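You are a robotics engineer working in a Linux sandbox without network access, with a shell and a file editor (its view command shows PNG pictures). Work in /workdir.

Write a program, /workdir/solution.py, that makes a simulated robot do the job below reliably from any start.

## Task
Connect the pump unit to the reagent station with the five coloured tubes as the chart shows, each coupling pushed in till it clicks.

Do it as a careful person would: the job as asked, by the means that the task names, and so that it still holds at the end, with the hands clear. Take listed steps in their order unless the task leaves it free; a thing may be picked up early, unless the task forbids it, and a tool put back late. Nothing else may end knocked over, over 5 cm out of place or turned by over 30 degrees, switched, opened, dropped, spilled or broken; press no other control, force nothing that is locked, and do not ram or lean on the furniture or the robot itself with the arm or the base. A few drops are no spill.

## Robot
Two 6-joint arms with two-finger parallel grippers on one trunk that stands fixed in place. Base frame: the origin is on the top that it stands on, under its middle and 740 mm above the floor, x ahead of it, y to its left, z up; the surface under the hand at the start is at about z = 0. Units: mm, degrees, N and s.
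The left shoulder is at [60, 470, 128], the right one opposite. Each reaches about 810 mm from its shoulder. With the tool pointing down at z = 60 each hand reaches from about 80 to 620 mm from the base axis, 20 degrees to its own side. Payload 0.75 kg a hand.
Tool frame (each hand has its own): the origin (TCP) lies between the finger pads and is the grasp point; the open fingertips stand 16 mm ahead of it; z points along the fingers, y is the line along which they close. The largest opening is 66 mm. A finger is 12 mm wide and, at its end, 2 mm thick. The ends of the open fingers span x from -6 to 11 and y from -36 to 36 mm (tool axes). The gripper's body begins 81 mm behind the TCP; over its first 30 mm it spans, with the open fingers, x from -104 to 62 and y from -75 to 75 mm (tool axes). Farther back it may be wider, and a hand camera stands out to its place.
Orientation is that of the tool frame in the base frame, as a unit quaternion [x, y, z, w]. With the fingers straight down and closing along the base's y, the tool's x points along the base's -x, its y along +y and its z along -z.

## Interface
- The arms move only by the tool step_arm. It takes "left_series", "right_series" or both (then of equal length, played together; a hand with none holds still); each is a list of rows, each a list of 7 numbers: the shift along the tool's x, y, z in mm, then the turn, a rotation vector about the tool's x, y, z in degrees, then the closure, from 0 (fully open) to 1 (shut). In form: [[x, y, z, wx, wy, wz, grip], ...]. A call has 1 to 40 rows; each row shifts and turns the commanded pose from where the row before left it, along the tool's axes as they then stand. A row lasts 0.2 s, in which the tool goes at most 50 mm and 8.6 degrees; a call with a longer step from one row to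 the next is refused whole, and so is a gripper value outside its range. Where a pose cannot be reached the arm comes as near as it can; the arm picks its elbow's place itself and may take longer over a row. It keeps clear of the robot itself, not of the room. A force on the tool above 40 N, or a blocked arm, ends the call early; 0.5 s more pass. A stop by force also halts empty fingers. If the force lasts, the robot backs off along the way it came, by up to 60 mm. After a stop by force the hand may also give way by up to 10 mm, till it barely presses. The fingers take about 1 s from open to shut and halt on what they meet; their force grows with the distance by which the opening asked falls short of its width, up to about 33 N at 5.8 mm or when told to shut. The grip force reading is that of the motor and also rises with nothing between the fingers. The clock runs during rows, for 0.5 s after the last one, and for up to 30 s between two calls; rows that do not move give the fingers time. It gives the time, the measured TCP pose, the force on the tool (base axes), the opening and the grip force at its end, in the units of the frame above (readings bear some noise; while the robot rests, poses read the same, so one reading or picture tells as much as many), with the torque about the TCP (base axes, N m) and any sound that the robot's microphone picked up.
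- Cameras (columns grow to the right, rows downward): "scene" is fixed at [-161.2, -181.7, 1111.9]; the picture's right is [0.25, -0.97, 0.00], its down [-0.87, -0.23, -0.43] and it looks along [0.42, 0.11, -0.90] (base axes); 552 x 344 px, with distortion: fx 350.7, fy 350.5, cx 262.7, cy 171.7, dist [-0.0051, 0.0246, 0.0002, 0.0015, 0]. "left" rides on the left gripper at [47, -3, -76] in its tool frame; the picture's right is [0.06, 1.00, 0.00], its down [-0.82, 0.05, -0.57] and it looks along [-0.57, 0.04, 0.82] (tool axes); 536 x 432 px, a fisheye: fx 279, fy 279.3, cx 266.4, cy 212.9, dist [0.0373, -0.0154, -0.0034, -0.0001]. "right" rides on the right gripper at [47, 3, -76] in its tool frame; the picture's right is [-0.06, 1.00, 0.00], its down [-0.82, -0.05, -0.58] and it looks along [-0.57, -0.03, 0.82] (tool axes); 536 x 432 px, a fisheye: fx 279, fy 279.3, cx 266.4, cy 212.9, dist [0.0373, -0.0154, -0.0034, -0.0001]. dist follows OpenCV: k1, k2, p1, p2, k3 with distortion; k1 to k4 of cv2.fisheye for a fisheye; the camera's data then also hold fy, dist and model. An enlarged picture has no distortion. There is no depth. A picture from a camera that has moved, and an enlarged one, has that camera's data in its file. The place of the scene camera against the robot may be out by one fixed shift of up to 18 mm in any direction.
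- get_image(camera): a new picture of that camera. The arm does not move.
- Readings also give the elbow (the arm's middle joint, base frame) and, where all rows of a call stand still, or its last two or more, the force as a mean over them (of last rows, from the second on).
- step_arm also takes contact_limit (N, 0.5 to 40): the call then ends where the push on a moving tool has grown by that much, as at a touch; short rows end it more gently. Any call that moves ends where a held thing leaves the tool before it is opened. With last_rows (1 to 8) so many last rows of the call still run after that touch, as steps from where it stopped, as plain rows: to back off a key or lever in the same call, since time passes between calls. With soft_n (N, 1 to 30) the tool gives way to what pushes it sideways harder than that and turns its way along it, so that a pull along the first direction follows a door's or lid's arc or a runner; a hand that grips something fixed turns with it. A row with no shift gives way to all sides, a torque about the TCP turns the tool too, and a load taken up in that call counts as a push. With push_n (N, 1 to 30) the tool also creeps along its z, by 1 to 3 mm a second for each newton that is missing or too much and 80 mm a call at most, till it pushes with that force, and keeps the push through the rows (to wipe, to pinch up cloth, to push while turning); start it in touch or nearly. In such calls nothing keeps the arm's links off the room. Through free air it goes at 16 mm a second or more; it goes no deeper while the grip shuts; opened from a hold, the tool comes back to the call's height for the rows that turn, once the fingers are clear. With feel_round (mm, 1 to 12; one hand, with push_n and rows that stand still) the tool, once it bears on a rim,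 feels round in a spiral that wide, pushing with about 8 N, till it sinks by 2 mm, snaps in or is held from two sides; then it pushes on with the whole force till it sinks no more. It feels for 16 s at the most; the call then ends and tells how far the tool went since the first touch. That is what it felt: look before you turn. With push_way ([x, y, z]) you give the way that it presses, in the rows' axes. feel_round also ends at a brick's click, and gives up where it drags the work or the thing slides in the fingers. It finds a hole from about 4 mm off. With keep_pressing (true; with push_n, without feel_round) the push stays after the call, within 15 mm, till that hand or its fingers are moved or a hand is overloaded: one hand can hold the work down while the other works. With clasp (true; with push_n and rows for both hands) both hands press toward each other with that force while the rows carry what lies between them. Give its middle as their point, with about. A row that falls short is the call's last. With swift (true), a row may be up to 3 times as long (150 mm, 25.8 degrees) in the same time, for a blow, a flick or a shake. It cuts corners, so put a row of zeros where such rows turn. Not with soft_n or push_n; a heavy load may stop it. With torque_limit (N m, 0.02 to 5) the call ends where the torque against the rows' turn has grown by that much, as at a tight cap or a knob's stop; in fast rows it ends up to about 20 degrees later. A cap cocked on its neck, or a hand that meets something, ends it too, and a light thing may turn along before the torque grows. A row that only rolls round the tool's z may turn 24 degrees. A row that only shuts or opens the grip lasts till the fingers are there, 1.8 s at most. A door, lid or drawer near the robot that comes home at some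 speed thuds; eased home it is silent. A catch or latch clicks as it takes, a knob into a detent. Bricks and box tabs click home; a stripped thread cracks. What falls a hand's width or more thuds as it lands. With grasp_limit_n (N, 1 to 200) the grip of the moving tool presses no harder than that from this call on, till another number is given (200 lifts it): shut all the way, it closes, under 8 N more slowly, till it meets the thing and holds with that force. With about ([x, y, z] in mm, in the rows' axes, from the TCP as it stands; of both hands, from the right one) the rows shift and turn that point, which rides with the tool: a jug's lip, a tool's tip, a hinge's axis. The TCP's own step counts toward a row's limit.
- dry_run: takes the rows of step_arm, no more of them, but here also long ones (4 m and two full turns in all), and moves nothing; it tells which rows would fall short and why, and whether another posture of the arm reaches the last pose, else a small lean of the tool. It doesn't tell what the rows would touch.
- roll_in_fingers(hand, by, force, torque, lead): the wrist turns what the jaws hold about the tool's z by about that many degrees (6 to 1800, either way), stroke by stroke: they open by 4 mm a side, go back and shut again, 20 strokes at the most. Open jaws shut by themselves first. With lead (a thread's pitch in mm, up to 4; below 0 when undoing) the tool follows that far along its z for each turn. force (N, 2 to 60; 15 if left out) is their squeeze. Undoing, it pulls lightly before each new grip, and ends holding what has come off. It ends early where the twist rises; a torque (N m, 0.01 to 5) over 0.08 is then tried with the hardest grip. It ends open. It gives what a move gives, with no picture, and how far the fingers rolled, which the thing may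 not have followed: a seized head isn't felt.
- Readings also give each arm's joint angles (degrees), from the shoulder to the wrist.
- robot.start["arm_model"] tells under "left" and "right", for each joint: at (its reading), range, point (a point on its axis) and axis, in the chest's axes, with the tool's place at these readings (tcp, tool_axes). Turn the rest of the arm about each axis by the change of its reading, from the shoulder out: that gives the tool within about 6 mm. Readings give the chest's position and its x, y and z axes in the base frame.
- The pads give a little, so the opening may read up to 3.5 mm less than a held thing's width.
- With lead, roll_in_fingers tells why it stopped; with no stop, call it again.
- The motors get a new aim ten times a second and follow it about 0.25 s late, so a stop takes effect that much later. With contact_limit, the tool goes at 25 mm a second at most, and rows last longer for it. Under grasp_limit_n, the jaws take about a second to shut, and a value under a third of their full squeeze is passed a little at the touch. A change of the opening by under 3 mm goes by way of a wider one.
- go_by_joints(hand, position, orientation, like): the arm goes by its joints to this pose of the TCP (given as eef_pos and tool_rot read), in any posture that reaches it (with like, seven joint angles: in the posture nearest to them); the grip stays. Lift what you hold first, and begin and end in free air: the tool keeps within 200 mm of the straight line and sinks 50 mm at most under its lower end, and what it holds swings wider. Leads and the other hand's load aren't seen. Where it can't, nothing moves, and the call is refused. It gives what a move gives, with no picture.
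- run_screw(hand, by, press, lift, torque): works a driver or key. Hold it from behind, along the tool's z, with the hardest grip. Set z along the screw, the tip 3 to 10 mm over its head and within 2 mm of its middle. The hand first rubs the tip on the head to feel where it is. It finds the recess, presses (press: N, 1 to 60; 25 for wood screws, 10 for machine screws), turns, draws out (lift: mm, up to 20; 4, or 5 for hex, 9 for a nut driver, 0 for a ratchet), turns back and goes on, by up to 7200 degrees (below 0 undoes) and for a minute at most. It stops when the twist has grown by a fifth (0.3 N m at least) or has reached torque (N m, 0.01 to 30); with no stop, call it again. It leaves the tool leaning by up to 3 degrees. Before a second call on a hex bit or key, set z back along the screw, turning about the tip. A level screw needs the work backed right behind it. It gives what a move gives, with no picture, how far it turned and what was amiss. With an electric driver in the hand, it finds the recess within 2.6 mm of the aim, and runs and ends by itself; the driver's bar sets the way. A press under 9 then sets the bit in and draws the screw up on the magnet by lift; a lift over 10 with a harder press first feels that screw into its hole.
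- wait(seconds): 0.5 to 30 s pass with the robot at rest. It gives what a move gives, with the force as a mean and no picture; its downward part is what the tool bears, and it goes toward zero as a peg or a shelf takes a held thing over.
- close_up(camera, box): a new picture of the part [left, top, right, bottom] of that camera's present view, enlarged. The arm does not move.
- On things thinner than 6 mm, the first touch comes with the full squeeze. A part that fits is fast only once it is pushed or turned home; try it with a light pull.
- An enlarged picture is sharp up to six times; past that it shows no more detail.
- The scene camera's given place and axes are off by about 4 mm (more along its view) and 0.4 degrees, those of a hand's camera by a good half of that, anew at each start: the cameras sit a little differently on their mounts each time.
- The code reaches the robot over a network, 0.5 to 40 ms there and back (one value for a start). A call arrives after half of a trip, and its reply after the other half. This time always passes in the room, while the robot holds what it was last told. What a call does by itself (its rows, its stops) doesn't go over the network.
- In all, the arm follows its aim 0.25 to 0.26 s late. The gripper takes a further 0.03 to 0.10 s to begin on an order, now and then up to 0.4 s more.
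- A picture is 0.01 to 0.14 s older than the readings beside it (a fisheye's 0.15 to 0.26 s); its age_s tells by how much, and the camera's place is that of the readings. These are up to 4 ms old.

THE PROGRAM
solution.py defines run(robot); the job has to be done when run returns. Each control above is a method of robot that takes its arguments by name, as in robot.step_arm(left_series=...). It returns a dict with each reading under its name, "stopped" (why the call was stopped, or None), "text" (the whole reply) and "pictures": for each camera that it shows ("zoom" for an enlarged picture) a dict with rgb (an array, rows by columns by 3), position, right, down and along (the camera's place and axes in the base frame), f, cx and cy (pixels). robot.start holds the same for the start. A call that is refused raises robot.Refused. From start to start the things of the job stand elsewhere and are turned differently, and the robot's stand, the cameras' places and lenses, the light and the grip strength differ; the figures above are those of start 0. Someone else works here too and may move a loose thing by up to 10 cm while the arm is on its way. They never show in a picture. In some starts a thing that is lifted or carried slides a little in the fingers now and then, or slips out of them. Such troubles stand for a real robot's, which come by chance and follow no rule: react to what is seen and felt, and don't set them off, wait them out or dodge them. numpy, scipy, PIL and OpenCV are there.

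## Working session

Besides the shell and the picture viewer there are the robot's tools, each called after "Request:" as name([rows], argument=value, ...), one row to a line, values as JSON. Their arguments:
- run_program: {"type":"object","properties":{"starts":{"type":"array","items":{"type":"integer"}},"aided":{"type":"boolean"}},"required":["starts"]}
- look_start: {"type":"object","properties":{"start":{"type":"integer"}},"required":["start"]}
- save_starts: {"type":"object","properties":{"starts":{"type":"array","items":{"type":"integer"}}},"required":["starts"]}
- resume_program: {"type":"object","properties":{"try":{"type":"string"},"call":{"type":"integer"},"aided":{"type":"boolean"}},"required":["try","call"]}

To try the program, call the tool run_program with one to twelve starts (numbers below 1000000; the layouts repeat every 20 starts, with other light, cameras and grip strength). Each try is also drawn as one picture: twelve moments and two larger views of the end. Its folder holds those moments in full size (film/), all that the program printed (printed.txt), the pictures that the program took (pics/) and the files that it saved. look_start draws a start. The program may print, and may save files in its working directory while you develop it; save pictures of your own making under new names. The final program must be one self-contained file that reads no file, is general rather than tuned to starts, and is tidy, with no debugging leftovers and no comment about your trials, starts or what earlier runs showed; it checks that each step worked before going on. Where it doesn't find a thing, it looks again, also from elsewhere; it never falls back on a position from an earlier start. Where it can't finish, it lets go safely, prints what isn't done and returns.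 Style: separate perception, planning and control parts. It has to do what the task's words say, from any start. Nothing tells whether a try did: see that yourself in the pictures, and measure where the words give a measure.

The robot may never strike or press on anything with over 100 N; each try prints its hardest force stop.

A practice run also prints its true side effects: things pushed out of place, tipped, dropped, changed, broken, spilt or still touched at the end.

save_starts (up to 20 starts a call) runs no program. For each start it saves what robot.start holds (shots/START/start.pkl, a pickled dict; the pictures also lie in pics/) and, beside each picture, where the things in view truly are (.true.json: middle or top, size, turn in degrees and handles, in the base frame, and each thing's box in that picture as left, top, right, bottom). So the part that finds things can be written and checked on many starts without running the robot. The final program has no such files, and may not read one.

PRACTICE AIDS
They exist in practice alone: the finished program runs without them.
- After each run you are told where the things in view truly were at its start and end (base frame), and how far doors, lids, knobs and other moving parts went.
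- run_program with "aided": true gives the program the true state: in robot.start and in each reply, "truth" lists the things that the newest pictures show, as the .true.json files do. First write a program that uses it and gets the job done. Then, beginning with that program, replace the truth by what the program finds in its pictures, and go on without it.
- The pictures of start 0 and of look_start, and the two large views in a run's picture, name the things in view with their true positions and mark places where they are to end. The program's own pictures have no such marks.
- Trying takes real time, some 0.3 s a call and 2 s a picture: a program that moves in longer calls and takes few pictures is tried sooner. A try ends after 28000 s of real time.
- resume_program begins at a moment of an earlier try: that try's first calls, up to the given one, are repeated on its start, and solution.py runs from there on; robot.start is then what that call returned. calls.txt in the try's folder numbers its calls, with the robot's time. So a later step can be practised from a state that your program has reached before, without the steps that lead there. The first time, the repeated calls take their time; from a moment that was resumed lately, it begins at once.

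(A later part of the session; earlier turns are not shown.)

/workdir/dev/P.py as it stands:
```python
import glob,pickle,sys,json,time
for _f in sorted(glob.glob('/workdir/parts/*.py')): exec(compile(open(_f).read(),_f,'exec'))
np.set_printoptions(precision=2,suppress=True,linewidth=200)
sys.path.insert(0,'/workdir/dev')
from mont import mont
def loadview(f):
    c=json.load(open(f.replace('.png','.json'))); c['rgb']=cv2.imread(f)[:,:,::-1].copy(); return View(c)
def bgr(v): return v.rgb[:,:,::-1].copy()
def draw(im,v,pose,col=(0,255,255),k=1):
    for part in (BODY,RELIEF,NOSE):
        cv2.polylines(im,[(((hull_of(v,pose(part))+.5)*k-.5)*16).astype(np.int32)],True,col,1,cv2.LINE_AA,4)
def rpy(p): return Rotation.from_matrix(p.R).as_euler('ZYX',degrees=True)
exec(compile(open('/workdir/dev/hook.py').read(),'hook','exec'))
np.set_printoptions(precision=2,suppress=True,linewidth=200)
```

View /workdir/runs/039_start249/film.png

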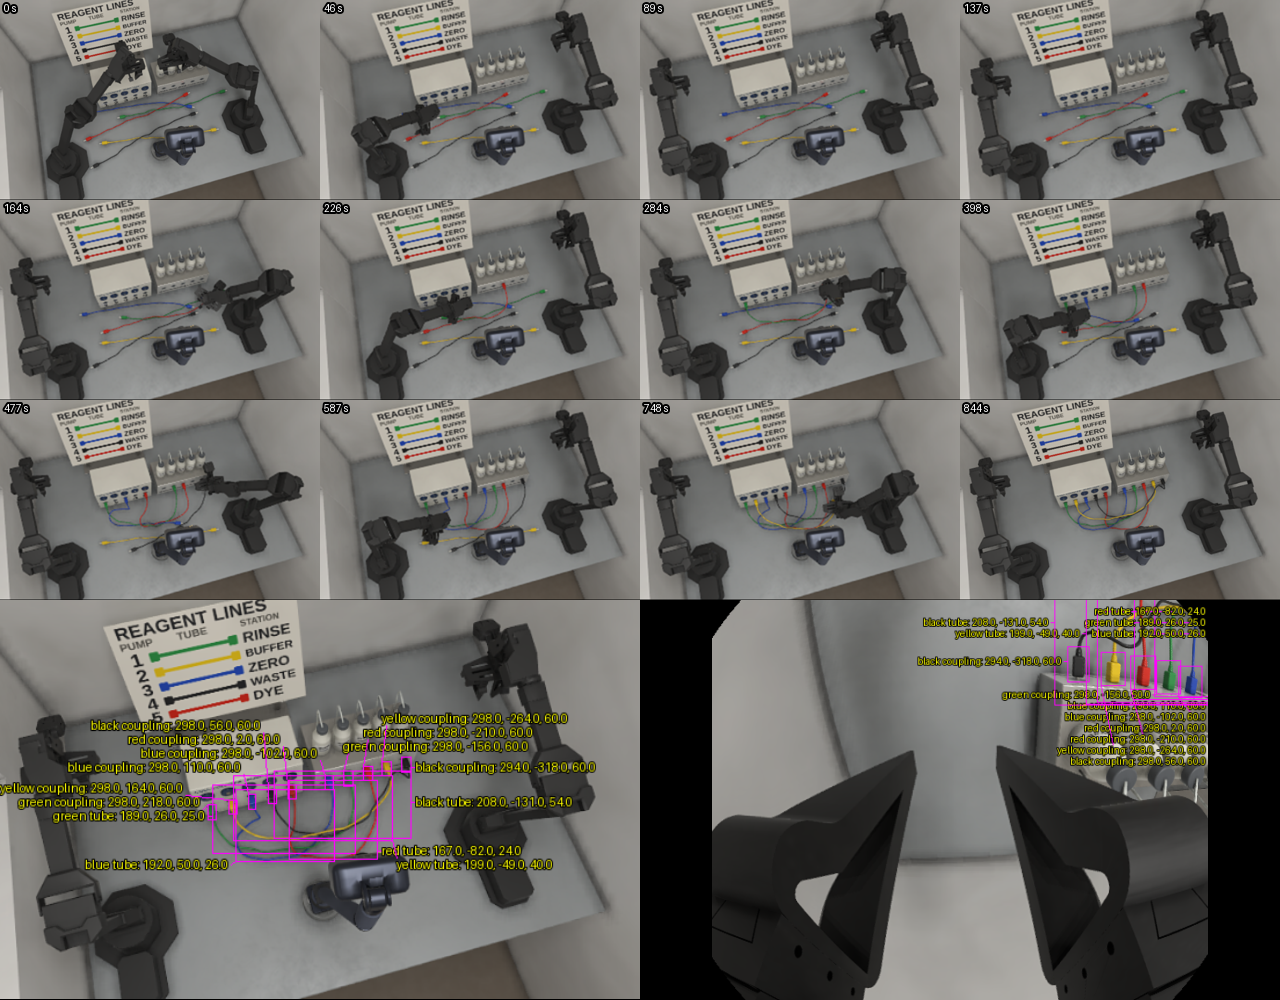

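```bash
cd /workdir && cat dev/t28.py; python3 dev/t28.py 039_start249 376 507 2>&1 | cut -c1-170 | head -120
```

```text
# sends in a range
exec(open('/workdir/dev/P.py').read())
np.set_printoptions(precision=0,suppress=True,linewidth=250)
L=undump('runs/'+sys.argv[1]+'/log.pkl'); lo,hi=int(sys.argv[2]),int(sys.argv[3])
for e in L:
    if e['kind']=='send' and lo<=e['call']<=hi: print(e['call'],e['arm'][0],e['rows'],e['pose'].p,e['command'].p-e['read'].p,e['angles'],'F',e['force'],'w',e['opening'],e['text'][:330] if 'stops so' not in e['text'][:10] else '')
379 r 16 [  48. -280.   75.] [1. 5. 2.] [ 79.   5. 127.  16.  87. 165.] F [ 1. -4.  1.] w 24.7 
381 r 4 [  39. -276.   40.] [-1.  0. -0.] [ 80.  11. 128.  17.  81. 165.] F [0. 2. 2.] w 24.7 
383 r 5 [  33. -277.   24.] [-1.  1. -0.] [ 81.  13. 129.  18.  77. 165.] F [0. 1. 2.] w 24.7 
384 r 3 [  32. -277.   24.] [-0.  1. -0.] [ 81.  13. 129.  18.  77. 165.] F [1. 1. 4.] w 18.5 
385 r 5 [  52. -279.   76.] [2. 5. 5.] [ 78.   6. 126.  16.  88. 166.] F [ 0.  0. -2.] w 15.6 
386 r 3 [  52. -278.   76.] [2. 5. 4.] [ 78.   6. 126.  16.  88. 166.] F [-1.  0. -4.] w 14.7 
387 r 16 [ 240. -266.   97.] [2. 1. 4.] [ 73. -16. 143. -45.  52. 106.] F [ 0.  4. -2.] w 14.7 
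388 r 4 [ 240. -268.   70.] [2. 2. 0.] [ 73. -12. 146. -49.  47. 113.] F [2. 1. 2.] w 14.7 
390 r 4 [ 229. -267.   94.] [2. 7. 8.] [ 76. -16. 144. -45.  53. 109.] F [ 0. -0. -3.] w 14.7 
391 r 4 [ 189. -243.   76.] [1. 6. 2.] [ 87.   1. 132. -38.  71. 106.] F [-0. -4.  0.] w 14.7 
392 r 3 [ 188. -255.   41.] [2. 1. 0.] [ 87.   5. 137. -40.  64. 112.] F [-1.  1.  2.] w 14.7 
393 r 5 [ 189. -258.   30.] [ 2. -2. -3.] [ 88.   7. 138. -42.  62. 115.] F [-4.  0. 14.] w 14.7 
394 r 3 [ 189. -260.   26.] [3. 0. 0.] [ 87.   7. 139. -41.  61. 115.] F [-1.  1.  2.] w 29.8 
395 r 4 [ 190. -242.   74.] [2. 5. 7.] [ 87.   2. 132. -38.  70. 106.] F [-0. -0. -3.] w 29.8 
396 r 4 [ 190. -266.   77.] [2. 0. 3.] [ 87. -14. 146. -44.  57. 119.] F [-1.  3. -1.] w 24.8 
399 r 3 [ 190. -266.   77.] [2. 1. 3.] [ 87. -14. 146. -44.  57. 119.] F [-0.  3. -2.] w 31.9 
400 r 4 [ 173. -265.  127.] [-0.  5.  5.] [ 92. -21. 141. -38.  69. 113.] F [ 1.  1. -3.] w 31.9 
401 r 9 [ 301. -472.  320.] [2. 0. 5.] [ -1. -19.  93.   2. 106.   2.] F [-3.  1. -4.] w 31.9 
408 r 12 [ 177. -273.   77.] [1. 7. 1.] [ 79.   1. 129. -22.  77. 147.] F [-1. -4.  1.] w 24.9 
410 r 3 [ 179. -273.   44.] [ 1.  2. -1.] [ 77.   2. 133. -21.  67. 146.] F [-0.  1.  2.] w 24.9 
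412 r 2 [ 179. -272.   44.] [1. 7. 2.] [ 77.   3. 132. -21.  67. 146.] F [ 0. -4. -0.] w 24.9 
413 r 5 [ 177. -269.   26.] [ 1.  2. -0.] [ 78.   6. 133. -22.  64. 149.] F [2. 1. 2.] w 24.9 
414 r 3 [ 176. -269.   26.] [1. 2. 0.] [ 78.   6. 133. -22.  64. 148.] F [ 0. -0.  3.] w 18.5 
415 r 5 [ 181. -274.   81.] [3. 6. 6.] [ 77.  -3. 130. -21.  74. 143.] F [-1.  0. -4.] w 18.4 
416 r 8 [ 197. -244.   76.] [1. 2. 4.] [ 85.  -7. 140. -42.  59. 123.] F [-1.  4. -1.] w 18.4 
417 r 3 [ 197. -246.   41.] [1. 2. 0.] [ 85.  -1. 143. -46.  53. 130.] F [-0.  1.  2.] w 18.4 
418 r 5 [ 198. -246.   25.] [ 1.  2. -0.] [ 85.   2. 143. -48.  51. 134.] F [-0.  0.  3.] w 18.6 
419 r 3 [ 198. -246.   25.] [1. 2. 1.] [ 85.   2. 143. -48.  51. 134.] F [-1. -1.  1.] w 29.7 
420 r 4 [ 197. -244.   76.] [2. 6. 7.] [ 85.  -7. 140. -42.  59. 122.] F [ 0.  0. -4.] w 29.7 
421 r 4 [ 195. -269.   75.] [1. 2. 2.] [ 87. -20. 155. -55.  48. 145.] F [ 1.  4. -1.] w 24.5 
423 r 8 [ 184. -277.   77.] [4. 5. 4.] [ 79. -16. 143. -28.  57. 161.] F [-2. -3. -1.] w 24.5 
425 r 4 [ 185. -261.   43.] [2. 7. 3.] [ 82.  -5. 142. -35.  54. 168.] F [ 0. -4.  1.] w 24.5 
427 r 5 [ 190. -256.   26.] [4. 5. 3.] [ 81.  -1. 142. -37.  50. 170.] F [-1. -4.  1.] w 24.5 
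428 r 3 [ 190. -256.   26.] [3. 5. 3.] [ 81.  -1. 142. -37.  50. 170.] F [-0. -4.  1.] w 15.6 
429 r 3 [ 190. -255.   26.] [3. 4. 3.] [ 81.  -1. 142. -37.  50. 170.] F [-2. -1.  2.] w 15.0 
430 r 5 [ 179. -272.   78.] [1. 7. 7.] [ 83. -13. 141. -31.  61. 163.] F [ 1. -0. -3.] w 15.0 
431 r 10 [ 242. -266.   98.] [5. 5. 8.] [ 67. -17. 140. -33.  50.  91.] F [-2.  0. -2.] w 15.0 
432 r 4 [ 243. -267.   70.] [2. 1. 0.] [ 67. -13. 143. -37.  45.  97.] F [1. 1. 2.] w 15.0 
434 r 4 [ 233. -267.   95.] [2. 7. 9.] [ 69. -17. 141. -34.  51.  94.] F [ 0.  0. -3.] w 15.0 
435 r 5 [ 164. -262.   73.] [-11.  14.   5.] [ 89. -25. 155. -45.  44. 133.] F [10. -2. -1.] w 15.0 
436 r 3 [ 168. -251.   41.] [-18.  17.   2.] [ 89. -14. 156. -56.  38. 147.] F [ 16. -10.   5.] w 15.0 
437 r 7 [ 170. -247.   27.] [-22.  22.   2.] [ 88. -10. 156. -61.  36. 154.] F [ 16. -14.   9.] w 15.0 
438 r 3 [ 158. -239.   26.] [-10.  13.   3.] [ 90. -10. 156. -61.  34. 154.] F [10. -8.  4.] w 28.8 
439 r 4 [ 153. -250.   74.] [-4. 11.  9.] [ 91. -24. 154. -45.  42. 133.] F [ 4. -2. -5.] w 29.4 
440 r 5 [ 147. -224.   77.] [-1.  6.  4.] [ 97.  -7. 139. -40.  61. 125.] F [ 1. -4.  1.] w 25.4 
442 r 9 [ 193. -265.   80.] [4. 5. 3.] [ 77.  -0. 129. -25.  74. 141.] F [ 1. -4.  1.] w 25.4 
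444 r 4 [ 192. -263.   41.] [ 3. -0.  1.] [ 77.   6. 131. -25.  68. 145.] F [-0.  0.  2.] w 25.4 
446 r 2 [ 192. -264.   43.] [3. 1. 4.] [ 77.   5. 131. -25.  68. 145.] F [ 0.  3. -2.] w 25.4 
447 r 5 [ 192. -263.   26.] [2. 1. 0.] [ 77.   8. 132. -25.  64. 147.] F [0. 1. 2.] w 25.4 
448 r 3 [ 192. -264.   24.] [2. 2. 2.] [ 77.   8. 132. -26.  65. 147.] F [-0. -2.  2.] w 15.3 
449 r 3 [ 192. -264.   24.] [2. 2. 2.] [ 77.   8. 132. -26.  64. 147.] F [1. 1. 1.] w 14.8 
450 r 5 [ 195. -267.   80.] [3. 6. 7.] [ 76.  -0. 129. -24.  74. 141.] F [-0. -0. -4.] w 14.8 
451 r 9 [ 239. -266.   97.] [4. 2. 4.] [ 73. -16. 143. -45.  52. 106.] F [-0.  3. -1.] w 14.7 
452 r 4 [ 240. -266.   70.] [2. 1. 0.] [ 73. -12. 146. -50.  47. 113.] F [-1.  2.  3.] w 14.7 
454 r 2 [ 241. -265.   63.] [ 1. -0.  0.] [ 73. -10. 147. -51.  46. 115.] F [0. 2. 3.] w 14.7 
456 r 4 [ 229. -264.   87.] [3. 7. 8.] [ 76. -15. 145. -46.  51. 110.] F [-0.  0. -4.] w 14.7 
457 r 4 [ 200. -246.   76.] [-1.  9.  4.] [ 84.  -2. 134. -38.  66. 129.] F [ 2. -5.  1.] w 14.7 
458 r 3 [ 199. -245.   41.] [-0.  4.  1.] [ 84.   3. 137. -40.  59. 135.] F [0. 1. 3.] w 14.7 
459 r 5 [ 199. -244.   25.] [-1.  3.  1.] [ 84.   6. 138. -42.  57. 138.] F [ 1. -0.  2.] w 14.7 
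460 r 3 [ 198. -244.   25.] [1. 2. 1.] [ 84.   6. 138. -42.  56. 138.] F [0. 1. 2.] w 29.8 
461 r 4 [ 198. -242.   76.] [2. 7. 8.] [ 84.  -3. 134. -38.  65. 129.] F [ 1. -1. -4.] w 29.8 
462 r 3 [ 198. -242.   77.] [2. 6. 7.] [ 84.  -3. 134. -38.  65. 129.] F [ 1.  1. -2.] w 31.9 
463 r 4 [ 180. -234.  126.] [1. 6. 8.] [ 88.  -8. 128. -34.  76. 125.] F [ 1. -0. -4.] w 31.8 
464 r 10 [ 301. -472.  320.] [2. 1. 6.] [ -1. -19.  93.   2. 106.   2.] F [-3.  1. -4.] w 31.8 
471 r 10 [ 207. -246.   77.] [1. 6. 4.] [ 78.   2. 127. -29.  72. 136.] F [ 0. -4.  0.] w 24.6 
473 r 3 [ 207. -246.   45.] [3. 1. 0.] [ 75.   4. 130. -27.  63. 135.] F [-0.  0.  1.] w 24.5 
475 r 5 [ 207. -245.   27.] [1. 1. 1.] [ 75.   7. 131. -28.  60. 138.] F [ 1. -0.  2.] w 24.5 
476 r 3 [ 207. -245.   26.] [2. 2. 2.] [ 75.   7. 131. -28.  60. 137.] F [ 0. -0.  1.] w 15.8 
477 r 3 [ 207. -245.   26.] [2. 2. 2.] [ 75.   7. 131. -28.  60. 137.] F [-0.  1.  2.] w 14.7 
478 r 5 [ 211. -248.   82.] [5. 4. 8.] [ 74.  -1. 127. -26.  69. 130.] F [-1.  1. -3.] w 14.7 
479 r 7 [ 239. -266.   97.] [4. 0. 4.] [ 73. -16. 143. -45.  52. 106.] F [-1.  4. -1.] w 14.7 
480 r 4 [ 240. -266.   69.] [3. 0. 1.] [ 73. -12. 146. -50.  47. 113.] F [0. 1. 2.] w 14.7 
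482 r 3 [ 258. -267.   75.] [6. 6. 9.] [ 66. -12. 144. -45.  44. 103.] F [-2.  0. -4.] w 14.7 
483 r 3 [ 265. -267.   75.] [6. 5. 6.] [ 65. -12. 143. -45.  43. 101.] F [-2. -2. -1.] w 14.7 
484 r 2 [ 268. -267.   75.] [6. 5. 6.] [ 64. -11. 143. -45.  43. 101.] F [-3. -2. -1.] w 14.7 
485 r 2 [ 270. -266.   77.] [5. 4. 5.] [ 64. -11. 143. -46.  43. 101.] F [-1. -1.  0.] w 14.7 
486 r 2 [ 269. -267.   76.] [6. 5. 5.] [ 64. -11. 143. -45.  43. 101.] F [-3. -2. -1.] w 14.7 
487 r 3 [ 273. -266.   76.] [9. 4. 6.] [ 63. -11. 142. -45.  43. 100.] F [-9. -5.  3.] w 14.7 
488 r 2 [ 277. -266.   76.] [10.  2.  7.] [ 62. -11. 142. -46.  42.  99.] F [-9. -3.  1.] w 14.7 
489 r 2 [ 280. -266.   77.] [15.  0. 10.] [ 61. -11. 142. -46.  42.  98.] F [-11.  -3.  -4.] w 14.7 
490 r 2 [ 284. -266.   77.] [20. -1. 13.] [ 61. -10. 142. -46.  41.  98.] F [-13.  -2.  -6.] w 14.7 
491 r 2 [ 286. -266.   77.] [24. -3. 15.] [ 60. -10. 141. -46.  40.  97.] F [-23.  -1.  -2.] w 14.7 heard: snap
492 r 2 [ 286. -266.   77.] [-2.  5.  2.] [ 60. -10. 141. -46.  41.  98.] F [ 6. -0.  1.] w 14.7 
493 r 2 [ 286. -266.   77.] [21. -3. 14.] [ 60. -10. 141. -46.  41.  97.] F [-18.   1.  -4.] w 14.7 
494 r 2 [ 286. -266.   77.] [4. 3. 6.] [ 60. -10. 141. -46.  41.  97.] F [ 3.  1. -4.] w 14.7 
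495 r 3 [ 286. -267.   77.] [4. 3. 6.] [ 60. -10. 141. -46.  41.  97.] F [-1.  0. -2.] w 31.7 
496 r 4 [ 255. -268.  121.] [ 4.  8. 10.] [ 67. -19. 139. -38.  53.  92.] F [ 0. -1. -5.] w 31.8 
497 r 11 [ 300. -472.  321.] [ 3. -1.  5.] [ -2. -19.  93.   3. 106.   2.] F [-2. -0. -4.] w 31.7 
```

```bash
cd /workdir && cat parts/20_coupling.py; cat dev/pick.py dev/P.py
```

```text
# ---------------------------------------------------------------- perception: couplings
# A coupling's frame: origin in the middle of its square body, x toward its white nose, z up.

BODY_HALF = np.array([14.0, 8.0, 8.0])
NOSE_TIP = 28.0
RELIEF_END = -24.0
TUBE_RADIUS = 2.5
LOOSE_SPREAD = (15, 15, 6, 15, 8, 25)
DISTANT_SPREAD = (20, 20, 0.4, 1, 1, 30)
HELD_SPREAD = (5, 1.5, 4, 6, 10, 2)
LEAST_SCORE, LIKELY_SCORE, SURE_SCORE, CERTAIN_SCORE = 0.55, 0.65, 0.75, 0.9


def rounded_box(half, radius):
    ways = np.array([unit(np.array(w, float)) for w in itertools.product(range(3), repeat=3) if any(w)])
    octant = half - radius + radius * ways
    return np.unique(np.vstack([octant * s for s in itertools.product((-1, 1), repeat=3)]).round(2), axis=0)


def lathe(*rings, corners=20):
    a = np.linspace(0, 2 * np.pi, corners, endpoint=False)
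    return np.vstack([np.c_[np.full(len(a), x), r * np.cos(a), r * np.sin(a)] for x, r in rings])


BODY = rounded_box(BODY_HALF, 2.75)
RELIEF = lathe((-BODY_HALF[0], 4.3), (RELIEF_END, 3.65))
NOSE = lathe((BODY_HALF[0], 3.0), (NOSE_TIP - 0.5, 3.0), (NOSE_TIP + 0.2, 2.3))
STUB = lathe((RELIEF_END, TUBE_RADIUS), (RELIEF_END - 12, TUBE_RADIUS))
CORES = [lathe((-10, 5), (-3, 5), (3, 5), (10, 5), corners=6), lathe(*((x, 1.5) for x in (-17, -20, -23)), corners=4),
         lathe(*((x, 1) for x in (18, 22, 26)), corners=4)]
REAR = np.vstack([lathe(*itertools.product((-12, -8, -4), (2.5, 5.5)), corners=8), CORES[1]])
ROUND_NOSE = np.array([(21 + 8 * np.cos(a), 8 * np.sin(a), 0) for a in np.radians(range(0, 360, 15))])
STRETCH = np.array([[(x, y, 0) for x in range(-15, 16, 5)] for y in (0, -7, 7, -12, 12)])


def roll_of(coupling):
    """How far a coupling is rolled from lying flat on one of its four sides (degrees)."""
    return (np.degrees(np.arctan2(coupling.R[2, 1], coupling.R[2, 2])) + 45) % 90 - 45


class CouplingFinder:
    """Finds and fits couplings of one colour in one picture.

    Black merges with the shade round it, so it is sought at several depths of darkness. A coupling that is tangled
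    up with tubes may lie nose down, with its nose out of sight, or be partly hidden by the black tube."""

    def __init__(self, view, colour, tangled=False):
        self.view, self.colour, self.tangled, self.hidden = view, colour, tangled, finger_hulls(view)
        self.slopes = (0, 20) if tangled else (0,)
        self.tint, self.white = view.paint.tint(colour), view.paint.whiteness()
        self.least_tints = (0.9, 0.45, 1.3) if colour == "black" else (0.45,)
        other_tubes = (view.paint.chroma > 0.4) & (self.tint[..., 0] < 0.15)
        if tangled and colour != "black":
            black = (view.paint.tint("black")[..., 0] > 0.7).astype(np.uint8)
            other_tubes |= cv2.morphologyEx(black, cv2.MORPH_OPEN, np.ones((9, 9), np.uint8)) > 0
        self.from_others = cv2.distanceTransform((~other_tubes).astype(np.uint8), cv2.DIST_L2, 3)

    def shown(self, pixels, margin):
        """Which pixels are in the picture and this far from the fingers and from tubes of other colours."""
        if not len(pixels):
            return np.zeros(0, bool)
        clear_of_tubes = sample(self.from_others, pixels) > margin
        return uncovered(pixels, self.hidden, margin) & self.view.shows(pixels, 3) & clear_of_tubes

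    def parts_at(self, pose, whole=False):
        """Field, outline points and normals of body, strain relief and nose; unless whole, only those that show."""
        view, scale = self.view, self.view.scale_at(pose.p)
        body, relief, nose, stub = (hull_of(view, pose(part)) for part in (BODY, RELIEF, NOSE, STUB))
        from_ahead = pose.inv()(view.pose.p)[0] > BODY_HALF[0]
        parts = []
        for field, part, spacing, covers in ((self.tint, BODY, 0.9, [relief, stub] + [nose] * int(from_ahead)),
                                             (self.tint, RELIEF, 0.6, [body, stub]), (self.white, NOSE, 0.35, [body])):
            points, normals = outline(view, pose, part, spacing * max(scale, 1.5))
            pixels = view.project(pose(points))
            free = uncovered(pixels, covers, 0.5 * scale) & (whole | self.shown(pixels, scale))
            parts.append((field, points[free], normals[free]))
        return parts

    def in_sight(self, pose):
        """The share of a coupling's outline that the picture would show at this pose."""
        shown, whole = (sum(len(points) for _, points, _ in self.parts_at(pose, whole)) for whole in (False, True))
        return shown / max(whole, 1)

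    def colouring(self, pose):
        """From -1 to 1 for body, strain relief and nose: how well what shows of each has the colour that it should."""
        eye, agreements = pose.inv()(self.view.pose.p), []
        for core, sign in zip(CORES, (1, 1, -1)):
            pixels = self.view.project(pose(core))
            shown = self.shown(pixels, 0)
            if core is not CORES[0]:
                sight = core + np.linspace(0, 40, 20)[:, None, None] * unit(eye)
                shown &= ~(np.abs(sight) < BODY_HALF + 1.2).all(-1).any(0)
            agreement = sign * np.clip((sample(self.tint, pixels)[:, 0] - 0.35) / 0.2, -1, 1)
            agreements.append(agreement[shown].sum() / max(shown.sum(), 4))
        return np.array(agreements)

    def likeness(self, pose):
        """A quick measure of how much the picture looks like a coupling at about this pose."""
        scale, score = self.view.scale_at(pose.p), self.colouring(pose) @ (0.1, 0.15, 0.15)
        for (field, points, normals), gap, share in zip(self.parts_at(pose), (2.5, 1.8, 1.6), (1.0, 0.4, 0.5)):
            if len(points):
                score += share * contrast(field, self.view.project(pose(points)), normals, gap * scale)
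        return score

    def fit(self, guess, spread, reaches=(5, 3, 2, 1.2, 0.8, 0.6)):
        """The fit from a guess. Its score is the share of the outline that was found, or 0 if the colours are wrong."""
        rough = fit_outline(self.view, self.parts_at, guess, spread, reaches[:-2])
        fit = fit_outline(self.view, self.parts_at, rough.pose, spread, reaches[-4:])
        body, relief, nose = self.colouring(fit.pose)
        well_coloured = body > 0.1 and min(relief, nose) > -0.5 and relief + nose > -0.1
        if well_coloured and abs(fit.pose.R[2, 0]) < 0.6 and fit.found[0] >= 15:
            share = self.in_sight(fit.pose)
            fit.score = fit.found.sum() / fit.shown.sum() * share / (0.3 + 0.7 * share) - 0.001 * abs(roll_of(fit.pose))
        return fit

    def fits_at(self, place, spread, count):
        """Fits from the likeliest headings at a place, both lying flat and lying on an edge."""
        guesses = [level(*place, heading) @ Pose(turn("y", slope))
                   for heading in range(0, 360, 20) for slope in self.slopes]
        ranked = sorted(((self.likeness(guess), k) for k, guess in enumerate(guesses)), reverse=True)
        return [self.fit(guesses[k] @ Pose(turn("x", roll)), spread)
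                for likeness, k in ranked[:count * len(self.slopes)] if likeness > 0.4 for roll in (0, 40)]

    def patches(self, allowed, least_tint, radius):
        """Allowed places on the table with a patch of this much tint and about this radius, the widest first."""
        depth = cv2.distanceTransform((self.tint[..., 0] > least_tint).astype(np.uint8), cv2.DIST_L2, 5)
        peaks = np.argwhere((depth > 1.5) & (depth >= cv2.dilate(depth, np.ones((7, 7), np.uint8))))[:, ::-1]
        if not len(peaks):
            return []
        places = self.view.at_height(peaks, radius)
        radii = depth[peaks[:, 1], peaks[:, 0]] * np.linalg.norm(places - self.view.pose.p, axis=1) / self.view.focal[0]
        keep = (radii > 0.56 * radius) & (radii < 2 * radius) & self.shown(peaks, 0) & allowed(places)
        return places[keep][np.argsort(-radii[keep])]

    def find(self, allowed, spread, least=SURE_SCORE):
        """All couplings that lie on the table at allowed places and score this well, as fits, the best first."""
        fits = []
        for least_tint in self.least_tints:
            tried = []
            for place in self.patches(allowed, least_tint, BODY_HALF[2]):
                known = any(fit.score > CERTAIN_SCORE and np.linalg.norm(place - fit.pose.p) < 15 for fit in fits)
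                if len(tried) < 25 and not known and all(np.linalg.norm(place - other) > 7 for other in tried):
                    tried.append(place)
                    fits += self.fits_at(place, spread, 3)
        return distinct(fit for fit in fits if fit.score > least and self.is_credible(fit))

    def is_credible(self, fit):
        """Whether a fit lies near the table and, as shadows and lettering are black too, a black one shows its nose."""
        nose_outlined = fit.found[2] >= 10 and fit.support[2] > 0.5
        nose_hidden = self.tangled and fit.shown[2] < 10 and fit.score > SURE_SCORE
        excused = self.colour != "black" or nose_outlined or nose_hidden
        return fit.pose.p[2] < 40 and (excused or self.has_bright_nose(fit.pose))

    def has_bright_nose(self, pose):
        nose, ground = (sample(self.white, self.view.project(pose(part)))[:, 1] for part in (CORES[2], ROUND_NOSE))
        return np.percentile(nose, 75) > 1.3 * np.median(ground)

    def likely(self, allowed):
        """The fits of the couplings at allowed places, with doubtful ones last and only if their nose stands out."""
        fits = self.find(allowed, LOOSE_SPREAD, LIKELY_SCORE)
        return [fit for fit in fits if fit.score > SURE_SCORE or self.has_bright_nose(fit.pose)]

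    def stretches(self, allowed):
        """Poses, heading either way along the tube, of allowed places where it lies straight and clear of others."""
        poses = []
        for place in (place for tint in self.least_tints for place in self.patches(allowed, tint, TUBE_RADIUS)):
            guesses = [level(*place, heading) for heading in range(0, 180, 6)]
            pixels = self.view.project([guess(STRETCH) for guess in guesses])
            tints = sample(self.tint, pixels)[..., 0]
            ridges = tints[:, 0] - tints[:, 1:3].max(1)
            k = np.argmax(ridges.mean(1))
            if ridges[k].min() > 0.35 and self.shown(pixels[k].reshape(-1, 2), 2 * self.view.scale_at(place)).all():
                poses.append(guesses[k])
        return poses

    def near(self, guess, allowed):
        """The pose of the loose coupling that shows best round a guessed pose, or None."""
        def best_of(fits):
            return max(fits, key=lambda f: f.score - 0.002 * np.linalg.norm(f.pose.p - guess.p))

        best = self.fit(guess, LOOSE_SPREAD)
        if best.score < 0.85:
            best = best_of([best, *self.find(allowed, LOOSE_SPREAD, LEAST_SCORE)])
        if best.score < 0.85:
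            starts = [level(*best.pose.p, best.pose.heading + swing) @ Pose(turn("y", slope) @ turn("x", roll))
                      for swing in (0, 20, -20, 180, 200, 160) for slope in self.slopes for roll in (0, 40)]
            best = best_of([best, *filter(self.is_credible, (self.fit(start, LOOSE_SPREAD) for start in starts))])
        return best.pose if best.score > LEAST_SCORE else None

    def fills(self, pose):
        """Whether the colour fills the rear of a coupling at about this pose, which is clear of a port's dark ring."""
        for dy, dz in itertools.product((0, -3, 3), repeat=2):
            pixels = self.view.project(pose(REAR + (0, dy, dz)))
            tints = sample(self.tint, pixels)[self.shown(pixels, 0), 0]
            if (tints > 0.45).sum() > 0.88 * max(len(tints), len(REAR) / 2):
                return True
        return False

    def in_fingers(self, guess):
        """The pose of a held coupling, which may have slid, tipped or rolled from the guess; or None."""
        best = None
        for roll, slope, x, z in itertools.product((0, 45), (0, -20, 20), (0, -6, 6), (0, -4, 4)):
            start = guess @ Pose(turn("y", slope) @ turn("x", roll), (x, 0, z))
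            fit = self.fit(start, HELD_SPREAD, (3, 2, 1.2, 0.8, 0.6))
            support = fit.found[:2].sum() / max(fit.shown[:2].sum(), 1)
            if fit.score > (best.score + 0.03 if best else 0.4) and support > 0.7:
                best = fit
                if support > 0.88:
                    break
        return best and best.pose


def tube_points(view, colour):
    """Points of the table that a picture from above shows covered by this colour."""
    covered = view.paint.tint(colour)[::3, ::3, 0] > (0.9 if colour == "black" else 0.45)
    return view.at_height(3 * np.argwhere(covered)[:, ::-1], BODY_HALF[2])


def distinct(fits):
    """The fits without repeats, the best first."""
    kept = []
    for fit in sorted(fits, key=lambda f: -f.score):
        if all(np.linalg.norm(fit.pose.p - other.pose.p) > 20 for other in kept):
            kept.append(fit)
    return kept
# usage: pick.py cols w run:call,call run:call ...  montage with fits (yellow/magenta) and failed guesses (cyan)
exec(open('/workdir/dev/P.py').read())
out=[]
for a in sys.argv[3:]:
    run,calls=a.split(':'); L=undump('runs/'+run+'/log.pkl'); calls=list(map(int,calls.split(',')))
    ims={}; im=None
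    for e in L:
        if e['kind']=='view':
            v=e['view']; im=None
            if e['call'] in calls: im=bgr(v); ims[e['call']]=(im,e)
        if im is None: continue
        if e['kind']=='fit': draw(im,v,e['pose'])
        if e['kind']=='nofit': draw(im,v,e['args'][1][0],(255,255,0))
        if e['kind'] in('ring','noring'):
            t=np.linspace(0,6.283,40); p=e['pose'] or e['args'][0]
            cv2.polylines(im,[(v.project(p(np.c_[0*t,11.2*np.cos(t),11.2*np.sin(t)]))*16).astype(np.int32)],True,(255,0,255) if e['pose'] else (255,255,0),1,cv2.LINE_AA,4)
    for c in calls:
        im,e=ims[c]
        if e['arm']: im=im[::-1,::-1].copy()
        cv2.putText(im,run.split('start')[1]+':'+str(c),(5,30),0,1.0,(255,0,255),2); out.append(im)
mont(out,'v/a.png',int(sys.argv[1]),int(sys.argv[2]))
import glob,pickle,sys,json,time
for _f in sorted(glob.glob('/workdir/parts/*.py')): exec(compile(open(_f).read(),_f,'exec'))
np.set_printoptions(precision=2,suppress=True,linewidth=200)
sys.path.insert(0,'/workdir/dev')
from mont import mont
def loadview(f):
    c=json.load(open(f.replace('.png','.json'))); c['rgb']=cv2.imread(f)[:,:,::-1].copy(); return View(c)
def bgr(v): return v.rgb[:,:,::-1].copy()
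def draw(im,v,pose,col=(0,255,255),k=1):
    for part in (BODY,RELIEF,NOSE):
        cv2.polylines(im,[(((hull_of(v,pose(part))+.5)*k-.5)*16).astype(np.int32)],True,col,1,cv2.LINE_AA,4)
def rpy(p): return Rotation.from_matrix(p.R).as_euler('ZYX',degrees=True)
exec(compile(open('/workdir/dev/hook.py').read(),'hook','exec'))
np.set_printoptions(precision=2,suppress=True,linewidth=200)
```

```bash
cd /workdir && python3 dev/pick.py 5 256 039_start249:498,499,500,501,502,503,504,505,506,507 && cat parts/60_arm.py parts/18_outlines.py | head -330; sed -n 1,40p parts/70_survey.py
```

```text
# ---------------------------------------------------------------- control: one arm

FULL_OPENING = 66.0
ANY_FORCE = 200.0
# For each joint, in degrees: a fixed part, and a part for each metre of the lever that the arm's weight has on it.
SAG = np.array([[0.0, 0.25, 0.07, 0.0, 0.0, 0.0], [0.0, -3.0, -2.4, -9.3, -6.6, 0.0]])
DEAD_BAND = np.array([[0.25, 0.07, 0.29, 0.08, 0.04, 0.26], [0.0, 1.35, 0.6, 2.0, 2.0, 0.0]])
STIFFNESS = np.array([1400.0, 3500.0, 3200.0, 900.0, 1400.0, 170.0])
ROW_TIME = 0.2
STILL = np.zeros(6)


class Arm:
    """One arm. Its joint angles q and its pose are true ones: the readings with the joints' offsets added."""

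    def __init__(self, robot, name, room):
        self.robot, self.name, self.room = robot, name, room
        self.side = 1 if name == "left" else -1
        self.chain = Chain(robot.start["arm_model"][name], np.array(robot.start["chest position"]))
        self.offsets = np.zeros(6)
        self.trim = np.zeros(6)
        self.closure = 0.0
        self.clicks = 0
        self.take(robot.start)
        self.command, self.adrift = self.read, True
        self.lens = View(robot.start["pictures"][name])
        self.camera = self.given_camera = self.read.inv() @ self.lens.pose

    def take(self, reply):
        self.read = Pose(Rotation.from_quat(reply[self.name + "_tool_rot"]).as_matrix(), reply[self.name + "_eef_pos"])
        angles = np.array(reply[self.name + "_joint angles"])[Chain.JOINTS]
        rounded = self.chain.forward(angles).p
        slopes = self.chain.slopes(angles, rounded).T
        self.angles = angles + np.degrees(np.linalg.pinv(slopes) @ (self.read.p - rounded))
        self.opening = reply[self.name + "_width"]

    @property
    def q(self):
        return self.angles + self.offsets

    @property
    def pose(self):
        return self.chain.forward(self.q)

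    @property
    def is_holding(self):
        return self.closure == 1 and self.opening > 2

    def synchronise(self):
        """Make the commanded pose a known one, which it is not after a move that was stopped or fell short."""
        with contextlib.suppress(self.robot.Refused):
            reply = self.robot.go_by_joints(hand=self.name, position=self.read.p.tolist(),
                                            orientation=Rotation.from_matrix(self.read.R).as_quat().tolist(),
                                            like=np.insert(self.angles, 2, 0).tolist())
            self.command, self.adrift = self.read, False
            self.take(reply)

    def send(self, rows, **limits):
        series = [[*map(float, row), self.closure] for row in rows]
        try:
            reply = self.robot.step_arm(**{self.name + "_series": series}, **limits)
        except self.robot.Refused as refusal:
            raise Blocked(str(refusal)) from refusal
        self.take(reply)
        self.clicks += clicked(reply)
        for row in rows:
            self.command = self.command.nudged(row)
        if reply["stopped"] or "out of reach" in reply["text"]:
            self.command, self.adrift = self.read, True
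        if reply["stopped"]:
            raise Blocked(reply["stopped"])

    def drag(self, angles):
        """By how much each joint hangs behind its command under the arm's weight, and how far friction adds to that."""
        tool, points, axes = self.chain.links(angles)
        levers = -np.cross(axes, 0.75 * points[4] + 0.25 * tool.p - points)[:, 2] / 1000
        return SAG[0] + SAG[1] * levers + self.trim, DEAD_BAND[0] + DEAD_BAND[1] * np.abs(levers)

    def follow(self, path, speed=200.0, opening=None, touching=False, **limits):
        """Take the joints along a path, each commanded ahead by what its friction and load hold it back.

        What is still missing at the end goes into the next move, unless the tool may be touching something."""
        if self.adrift:
            self.synchronise()
        if opening is not None:
            self.closure = closure_for(opening)
        path = np.array(path) - self.offsets
        poses = [self.chain.forward(q) for q in path]
        steps = np.array([a.step_to(b) for a, b in zip(poses, poses[1:])])
        shifts, turns = np.linalg.norm(steps.reshape(-1, 2, 3), axis=2).T
        clock = np.r_[0, np.cumsum(np.maximum(shifts / (ROW_TIME * speed), turns / 7) + 1e-6)]
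        ticks = np.linspace(0, clock[-1], int(np.ceil(clock[-1])) + 1)
        stops = np.column_stack([np.interp(ticks, clock, joint) for joint in path.T])
        commands, lead = [self.command], self.lead()
        for before, stop in zip(stops, stops[1:]):
            sag, band = self.drag(stop)
            moving = np.abs(stop - before) > 0.08
            lead = np.where(moving, np.sign(stop - before) * band, np.clip(lead, -0.7 * band, 0.7 * band))
            commands.append(self.chain.forward(stop + lead + sag))
        rows = [row for a, b in zip(commands, commands[1:]) for row in split(a, b)] + [STILL]
        for k in range(0, len(rows), 40):
            self.send(rows[k:k + 40], **limits)
        if not touching and not self.adrift:
            self.trim = np.clip(self.trim + 0.3 * (path[-1] - self.angles), -0.6, 0.6)

    def lead(self):
        commanded = self.chain.inverse(self.command, self.angles)
        return np.zeros(6) if commanded is None else commanded - self.angles - self.drag(self.angles)[0]

    def press(self, q, point, force):
        """Command the joints as far beyond q as makes the soft arm exert this force (N) at a point of the tool."""
        beyond = self.chain.slopes(q, point) @ force / STIFFNESS
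        angles = q - self.offsets
        self.send(split(self.command, self.chain.forward(angles + self.drag(angles)[0] + beyond)) + [STILL])

    def move(self, *poses, **options):
        """Take the tool through the poses along straight lines."""
        path = [self.q]
        for pose in poses:
            line = straight(self.chain, path[-1], pose)
            if line is None:
                raise Blocked(f"the {self.name} arm does not reach {pose.p.round()}")
            path += line[1:]
        self.follow(path, **options)

    def travel(self, pose, heights=(85, 330), load=np.zeros((0, 3)), anchor=None, **options):
        """Take the tool to a pose by a way that is clear of the room; tight places are left and entered slowly."""
        if not self.has_room_at(pose, options.get("opening", self.opening), -3.0):
            raise Blocked(f"the {self.name} arm does not reach {pose.p.round()}")
        hand = np.vstack([hand_points(self.opening), load])
        start, goal = self.q, postures(self.chain, pose)
        first, last = (step_out(self.room, self.chain, q, hand) for q in (start, goal))
        way = route(self.room, self.chain, first, last, hand, heights, anchor)
        if first is not start:
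            self.follow([start, first], speed=40.0)
        self.follow(way, **options)
        if last is not goal:
            self.follow([last, goal], speed=40.0)

    def has_room_at(self, pose, opening, margin):
        q = postures(self.chain, pose)
        return q is not None and self.room.clearance(self.chain, q, hand_points(opening)) >= margin

    def withdraw(self, shifts, speed=100.0):
        """Move by the first of the shifts that leaves the arm room, or else by the one that leaves it the most."""
        hand = hand_points(self.opening)
        ways = [way for way in (straight(self.chain, self.q, self.pose.shifted(shift)) for shift in shifts) if way]
        if not ways:
            raise Blocked(f"the {self.name} arm cannot draw back")
        self.follow(max(ways, key=lambda way: min(2.0, self.room.clearance(self.chain, way[-1], hand))), speed)

    def settle(self, pose, within, tries=3, touching=False):
        """Work the tool closer to the pose than one move gets it."""
        for _ in range(tries):
            if np.linalg.norm(self.pose.p - pose.p) < within:
                break
            self.move(pose, speed=50.0, touching=touching)

    def grip(self, opening, force=ANY_FORCE):
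        self.closure = closure_for(opening)
        self.send([STILL] * 3, grasp_limit_n=force)

    def look(self, at=None, margin=0):
        """A picture from the hand's camera; if points are given, enlarged to them with a margin in pixels."""
        if at is None:
            view = View(self.robot.get_image(camera=self.name)["pictures"][self.name])
        else:
            box = self.lens.box_round(self.lens.project(np.reshape(at, (-1, 3)), self.pose @ self.camera), margin)
            view = View(self.robot.close_up(camera=self.name, box=box)["pictures"]["zoom"])
        view.angles, view.tool, view.opening = self.angles, self.pose, self.opening
        view.in_lens = Pose() if at is None else Pose((self.read @ self.given_camera).R.T @ view.pose.R)
        view.pose = self.pose @ self.camera @ view.in_lens
        return view


def closure_for(opening):
    return max(0.0, 1 - opening / FULL_OPENING)


def clicked(reply):
    return any(line.startswith("heard") and ("snap" in line or "click" in line) for line in reply["text"].splitlines())


def split(start, end):
    """Rows from one commanded pose to another, as many as the limits of a row call for."""
    step = start.step_to(end)
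    count = int(max(1, np.ceil(np.linalg.norm(step[:3]) / 49), np.ceil(np.linalg.norm(step[3:]) / 8.5)))
    stops = [start.nudged(step * k / count) for k in range(count + 1)]
    return [a.step_to(b) for a, b in zip(stops, stops[1:])]
# ---------------------------------------------------------------- perception: colours and outlines

COLOURS = ("green", "yellow", "blue", "black", "red")


class Paint:
    """A picture's colours, freed of the cast of its light.

    A field has two layers: one that tells a thing from its surroundings in light and shade alike, and one in
    proportion to the brightness, in which a blurred edge keeps its true place."""

    def __init__(self, rgb):
        image = cv2.GaussianBlur(rgb.astype(np.float32), (0, 0), 0.7)
        few = image[::4, ::4].reshape(-1, 3)
        top = few.max(1)
        grey = few[(top > 70) & (top < 250) & (top - few.min(1) < 0.3 * top)]
        cast = np.median(grey / grey.mean(1, keepdims=True), axis=0) if len(grey) > 50 else np.float32(1)
        self.image = image / cast
        self.value = self.image.max(2)
        self.chroma = (self.value - self.image.min(2)) / (self.value + 20)

    def darkness(self):
        return np.dstack([-1.5 * np.log(self.value + 5), -self.value])

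    def whiteness(self):
        least = self.image.min(2)
        return np.dstack([3 * np.log(least + 20), least])

    def tint(self, colour):
        """The field that is about 1 where the picture has the colour, and 0 or less elsewhere."""
        r, g, b = np.moveaxis(self.image, 2, 0)
        if colour == "black":
            ground = cv2.morphologyEx(cv2.blur(self.value, (9, 9)), cv2.MORPH_CLOSE, np.ones((151, 151), np.uint8))
            ground = np.minimum(cv2.blur(ground, (61, 61)), 1.2 * np.percentile(self.value, 70))
            dark = np.log(0.9 * ground / (self.value + 5))
            return np.dstack([dark / 0.7 - 3 * np.maximum(self.chroma - 0.2, 0), -self.value]).astype(np.float32)
        lead, full = {"red": (r - np.maximum(1.25 * g, b), 0.5), "green": (g - np.maximum(r, b), 0.3),
                      "blue": (b - np.maximum(r, g), 0.4), "yellow": (np.minimum(r, 2 * g - 0.8 * r) - b, 0.5)}[colour]
        return np.dstack([np.clip(lead / (self.value + 20) / full, 0, 1.2), np.maximum(lead, 0)])


def hull_of(view, points):
    return cv2.convexHull(view.project(points).astype(np.float32))


def uncovered(pixels, hulls, margin):
    """Which pixels lie outside all the convex outlines, even when these are widened by the margin."""
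    free = np.ones(len(pixels), bool)
    for hull in hulls:
        corners = hull.reshape(-1, 2)
        edges = np.roll(corners, -1, 0) - corners
        normals = np.c_[edges[:, 1], -edges[:, 0]] / np.maximum(np.linalg.norm(edges, axis=1, keepdims=True), 1e-9)
        free &= (pixels @ normals.T - (corners * normals).sum(1)).max(1) >= margin
    return free


def outline(view, pose, part, step):
    """Evenly spaced points of a convex part's outline (in its own frame) and their outward normals in the picture."""
    pixels = view.project(pose(part))
    ring = cv2.convexHull(pixels.astype(np.float32), returnPoints=False).ravel()
    ring = np.r_[ring, ring[0]]
    edges = np.diff(pixels[ring], axis=0)
    lengths = np.maximum(np.linalg.norm(edges, axis=1), 1e-9)
    arc = np.r_[0, np.cumsum(lengths)]
    at = np.arange(step / 2, arc[-1], step)
    k = np.minimum(np.searchsorted(arc, at) - 1, len(edges) - 1)
    share = ((at - arc[k]) / lengths[k])[:, None]
    points = part[ring[k]] * (1 - share) + part[ring[k + 1]] * share
    return points, np.c_[edges[k, 1], -edges[k, 0]] / lengths[k, None]


def find_edges(field, pixels, normals, reach):
    """Where the field falls most steeply along each normal: the offset, and the height of that fall."""
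    step = max(0.5, reach / 30)
    s = np.arange(-reach - 6 * step, reach + 6.5 * step, step)
    profile = sample(field, pixels[:, None] + s[None, :, None] * normals[:, None])
    fall, sharp = np.moveaxis(profile[:, :-6] + profile[:, 1:-5] - profile[:, 5:-1] - profile[:, 6:], 2, 0)
    s, rows = s[3:-3], np.arange(len(pixels))
    rough = np.argmax(fall * np.exp(-0.5 * (s / reach) ** 2), axis=1)
    k = np.argmax(np.where(np.abs(s - s[rough, None]) < 2.6, sharp, -np.inf)[:, 1:-1], axis=1) + 1
    before, peak, after = sharp[rows, k - 1], sharp[rows, k], sharp[rows, k + 1]
    fine = np.clip(0.5 * (before - after) / np.minimum(before - 2 * peak + after, -1e-6), -1, 1)
    return s[k] + fine * step, fall[rows, rough] / 2


def contrast(field, pixels, normals, gap):
    """How much the field falls, on the whole, from a gap inside an outline to a gap outside it."""
    inner, outer = (sample(field, pixels + side * gap * normals)[..., 0] for side in (-1, 1))
    return np.clip(inner - outer, -0.5, 0.8).mean(-1)


class Fit:
    """A fitted pose, and for each part how many points of its outline show and how many of these lie on an edge."""

    def __init__(self, pose, shown, found):
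        self.pose, self.shown, self.found = pose, np.array(shown), np.array(found)
        self.support = self.found / np.maximum(self.shown, 1)
        self.score = 0.0


def fit_outline(view, parts_at, start, spread, reaches, prior=None):
    """Pull a model's outline onto the picture's edges, looking as far for them as each of the reaches (mm) in turn.

    parts_at(pose) lists (field, points, normals) for each part; the field falls outward across its outline.
    spread tells how far the pose may lie from the prior (mm and degrees, in its own axes)."""
    pose, prior = start, prior or start
    stiff = 1 / np.asarray(spread, float) ** 2
    for reach in reaches:
        parts = parts_at(pose)
        shown = [len(points) for _, points, _ in parts]
        if sum(shown) < 12:
            return Fit(pose, shown, [0] * len(parts))
        scale = view.scale_at(pose.p)
        found = [find_edges(field, view.project(pose(points)), normals, max(reach * scale, 2.0))
                 for field, points, normals in parts if len(points)]
        offset, height = (np.concatenate(column) for column in zip(*found))
        points, normals = (np.vstack([part[k] for part in parts]) for k in (1, 2))
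        target = view.project(pose(points)) + offset[:, None] * normals
        clear = height > 0.12
        noise = max(0.12 * reach * scale, 0.7)

        def misses(at):
            return ((view.project(at(points)) - target) * normals).sum(1)

        for _ in range(4):
            miss = misses(pose)
            slopes = np.column_stack([(misses(pose.nudged(d)) - miss) / 0.05 for d in 0.05 * np.eye(6)])
            weight = clear / (noise**2 + miss**2)
            pose = pose.nudged(np.linalg.solve(slopes.T @ (slopes * weight[:, None]) + np.diag(stiff),
                                               stiff * pose.step_to(prior) - slopes.T @ (weight * miss)))
    good = clear & (np.abs(misses(pose)) < max(0.4 * scale, 1.2))
    return Fit(pose, shown, [part.sum() for part in np.split(good, np.cumsum(shown)[:-1])])
# ---------------------------------------------------------------- skills: getting to know the place

PARK = (300.0, 470.0, 320.0)
LOOKOUTS = [((230, 150, 190), 0, 48), ((225, 50, 120), 20, 35), ((200, 150, 130), 70, 25), ((180, 290, 90), 90, 35)]
MORE_LOOKOUTS = [((230, 80, 170), 0, 48), ((225, 230, 130), 15, 48), ((220, 120, 130), -20, 40)]
CHART_LOOKS = [(14, 0), (19, 25), (10, -25)]
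UNIT_OF = {"left": "pump", "right": "station"}


def own_side(arm, position, heading, pitch):
    return hand_pose(np.multiply(position, (1, arm.side, 1)), arm.side * heading, pitch)


def park(arm):
    arm.travel(own_side(arm, PARK, 0, 0), speed=240.0)


def face_view(arm, unit_pose, aside=0):
    """An enlarged picture of a unit's row of ports and of the labels under it."""
    arm.travel(unit_pose @ hand_pose((-80, aside, 100), 0, 36), opening=FULL_OPENING)
    return arm.look(unit_pose([(0, y, z) for y in (-140, 140) for z in (-58, 20)]), 8)


def chart_view(arm, pump, heading):
    """An enlarged picture of the chart; the heading swings the fingers off one of its columns."""
    arm.travel(pump @ hand_pose((-80, 0, 190), heading, 44), opening=FULL_OPENING)
    corners = [(0, y, z) for y in (-CHART_HALF_WIDTH, CHART_HALF_WIDTH) for z in (0, CHART_HEIGHT)]
    return arm.look((pump @ CHART)(corners), 4)


def study_chart(arms, units, faces):
    """For each unit, the port that the chart gives each colour. What is unclear is looked at again from elsewhere."""
    chart = {}
    for arm in arms:
        name = UNIT_OF[arm.name]
        for heading, aside in CHART_LOOKS:
            with contextlib.suppress(Blocked):
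                if aside:
                    park(arms[0])
                    faces[name] = face_view(arm, units[name], aside)
```

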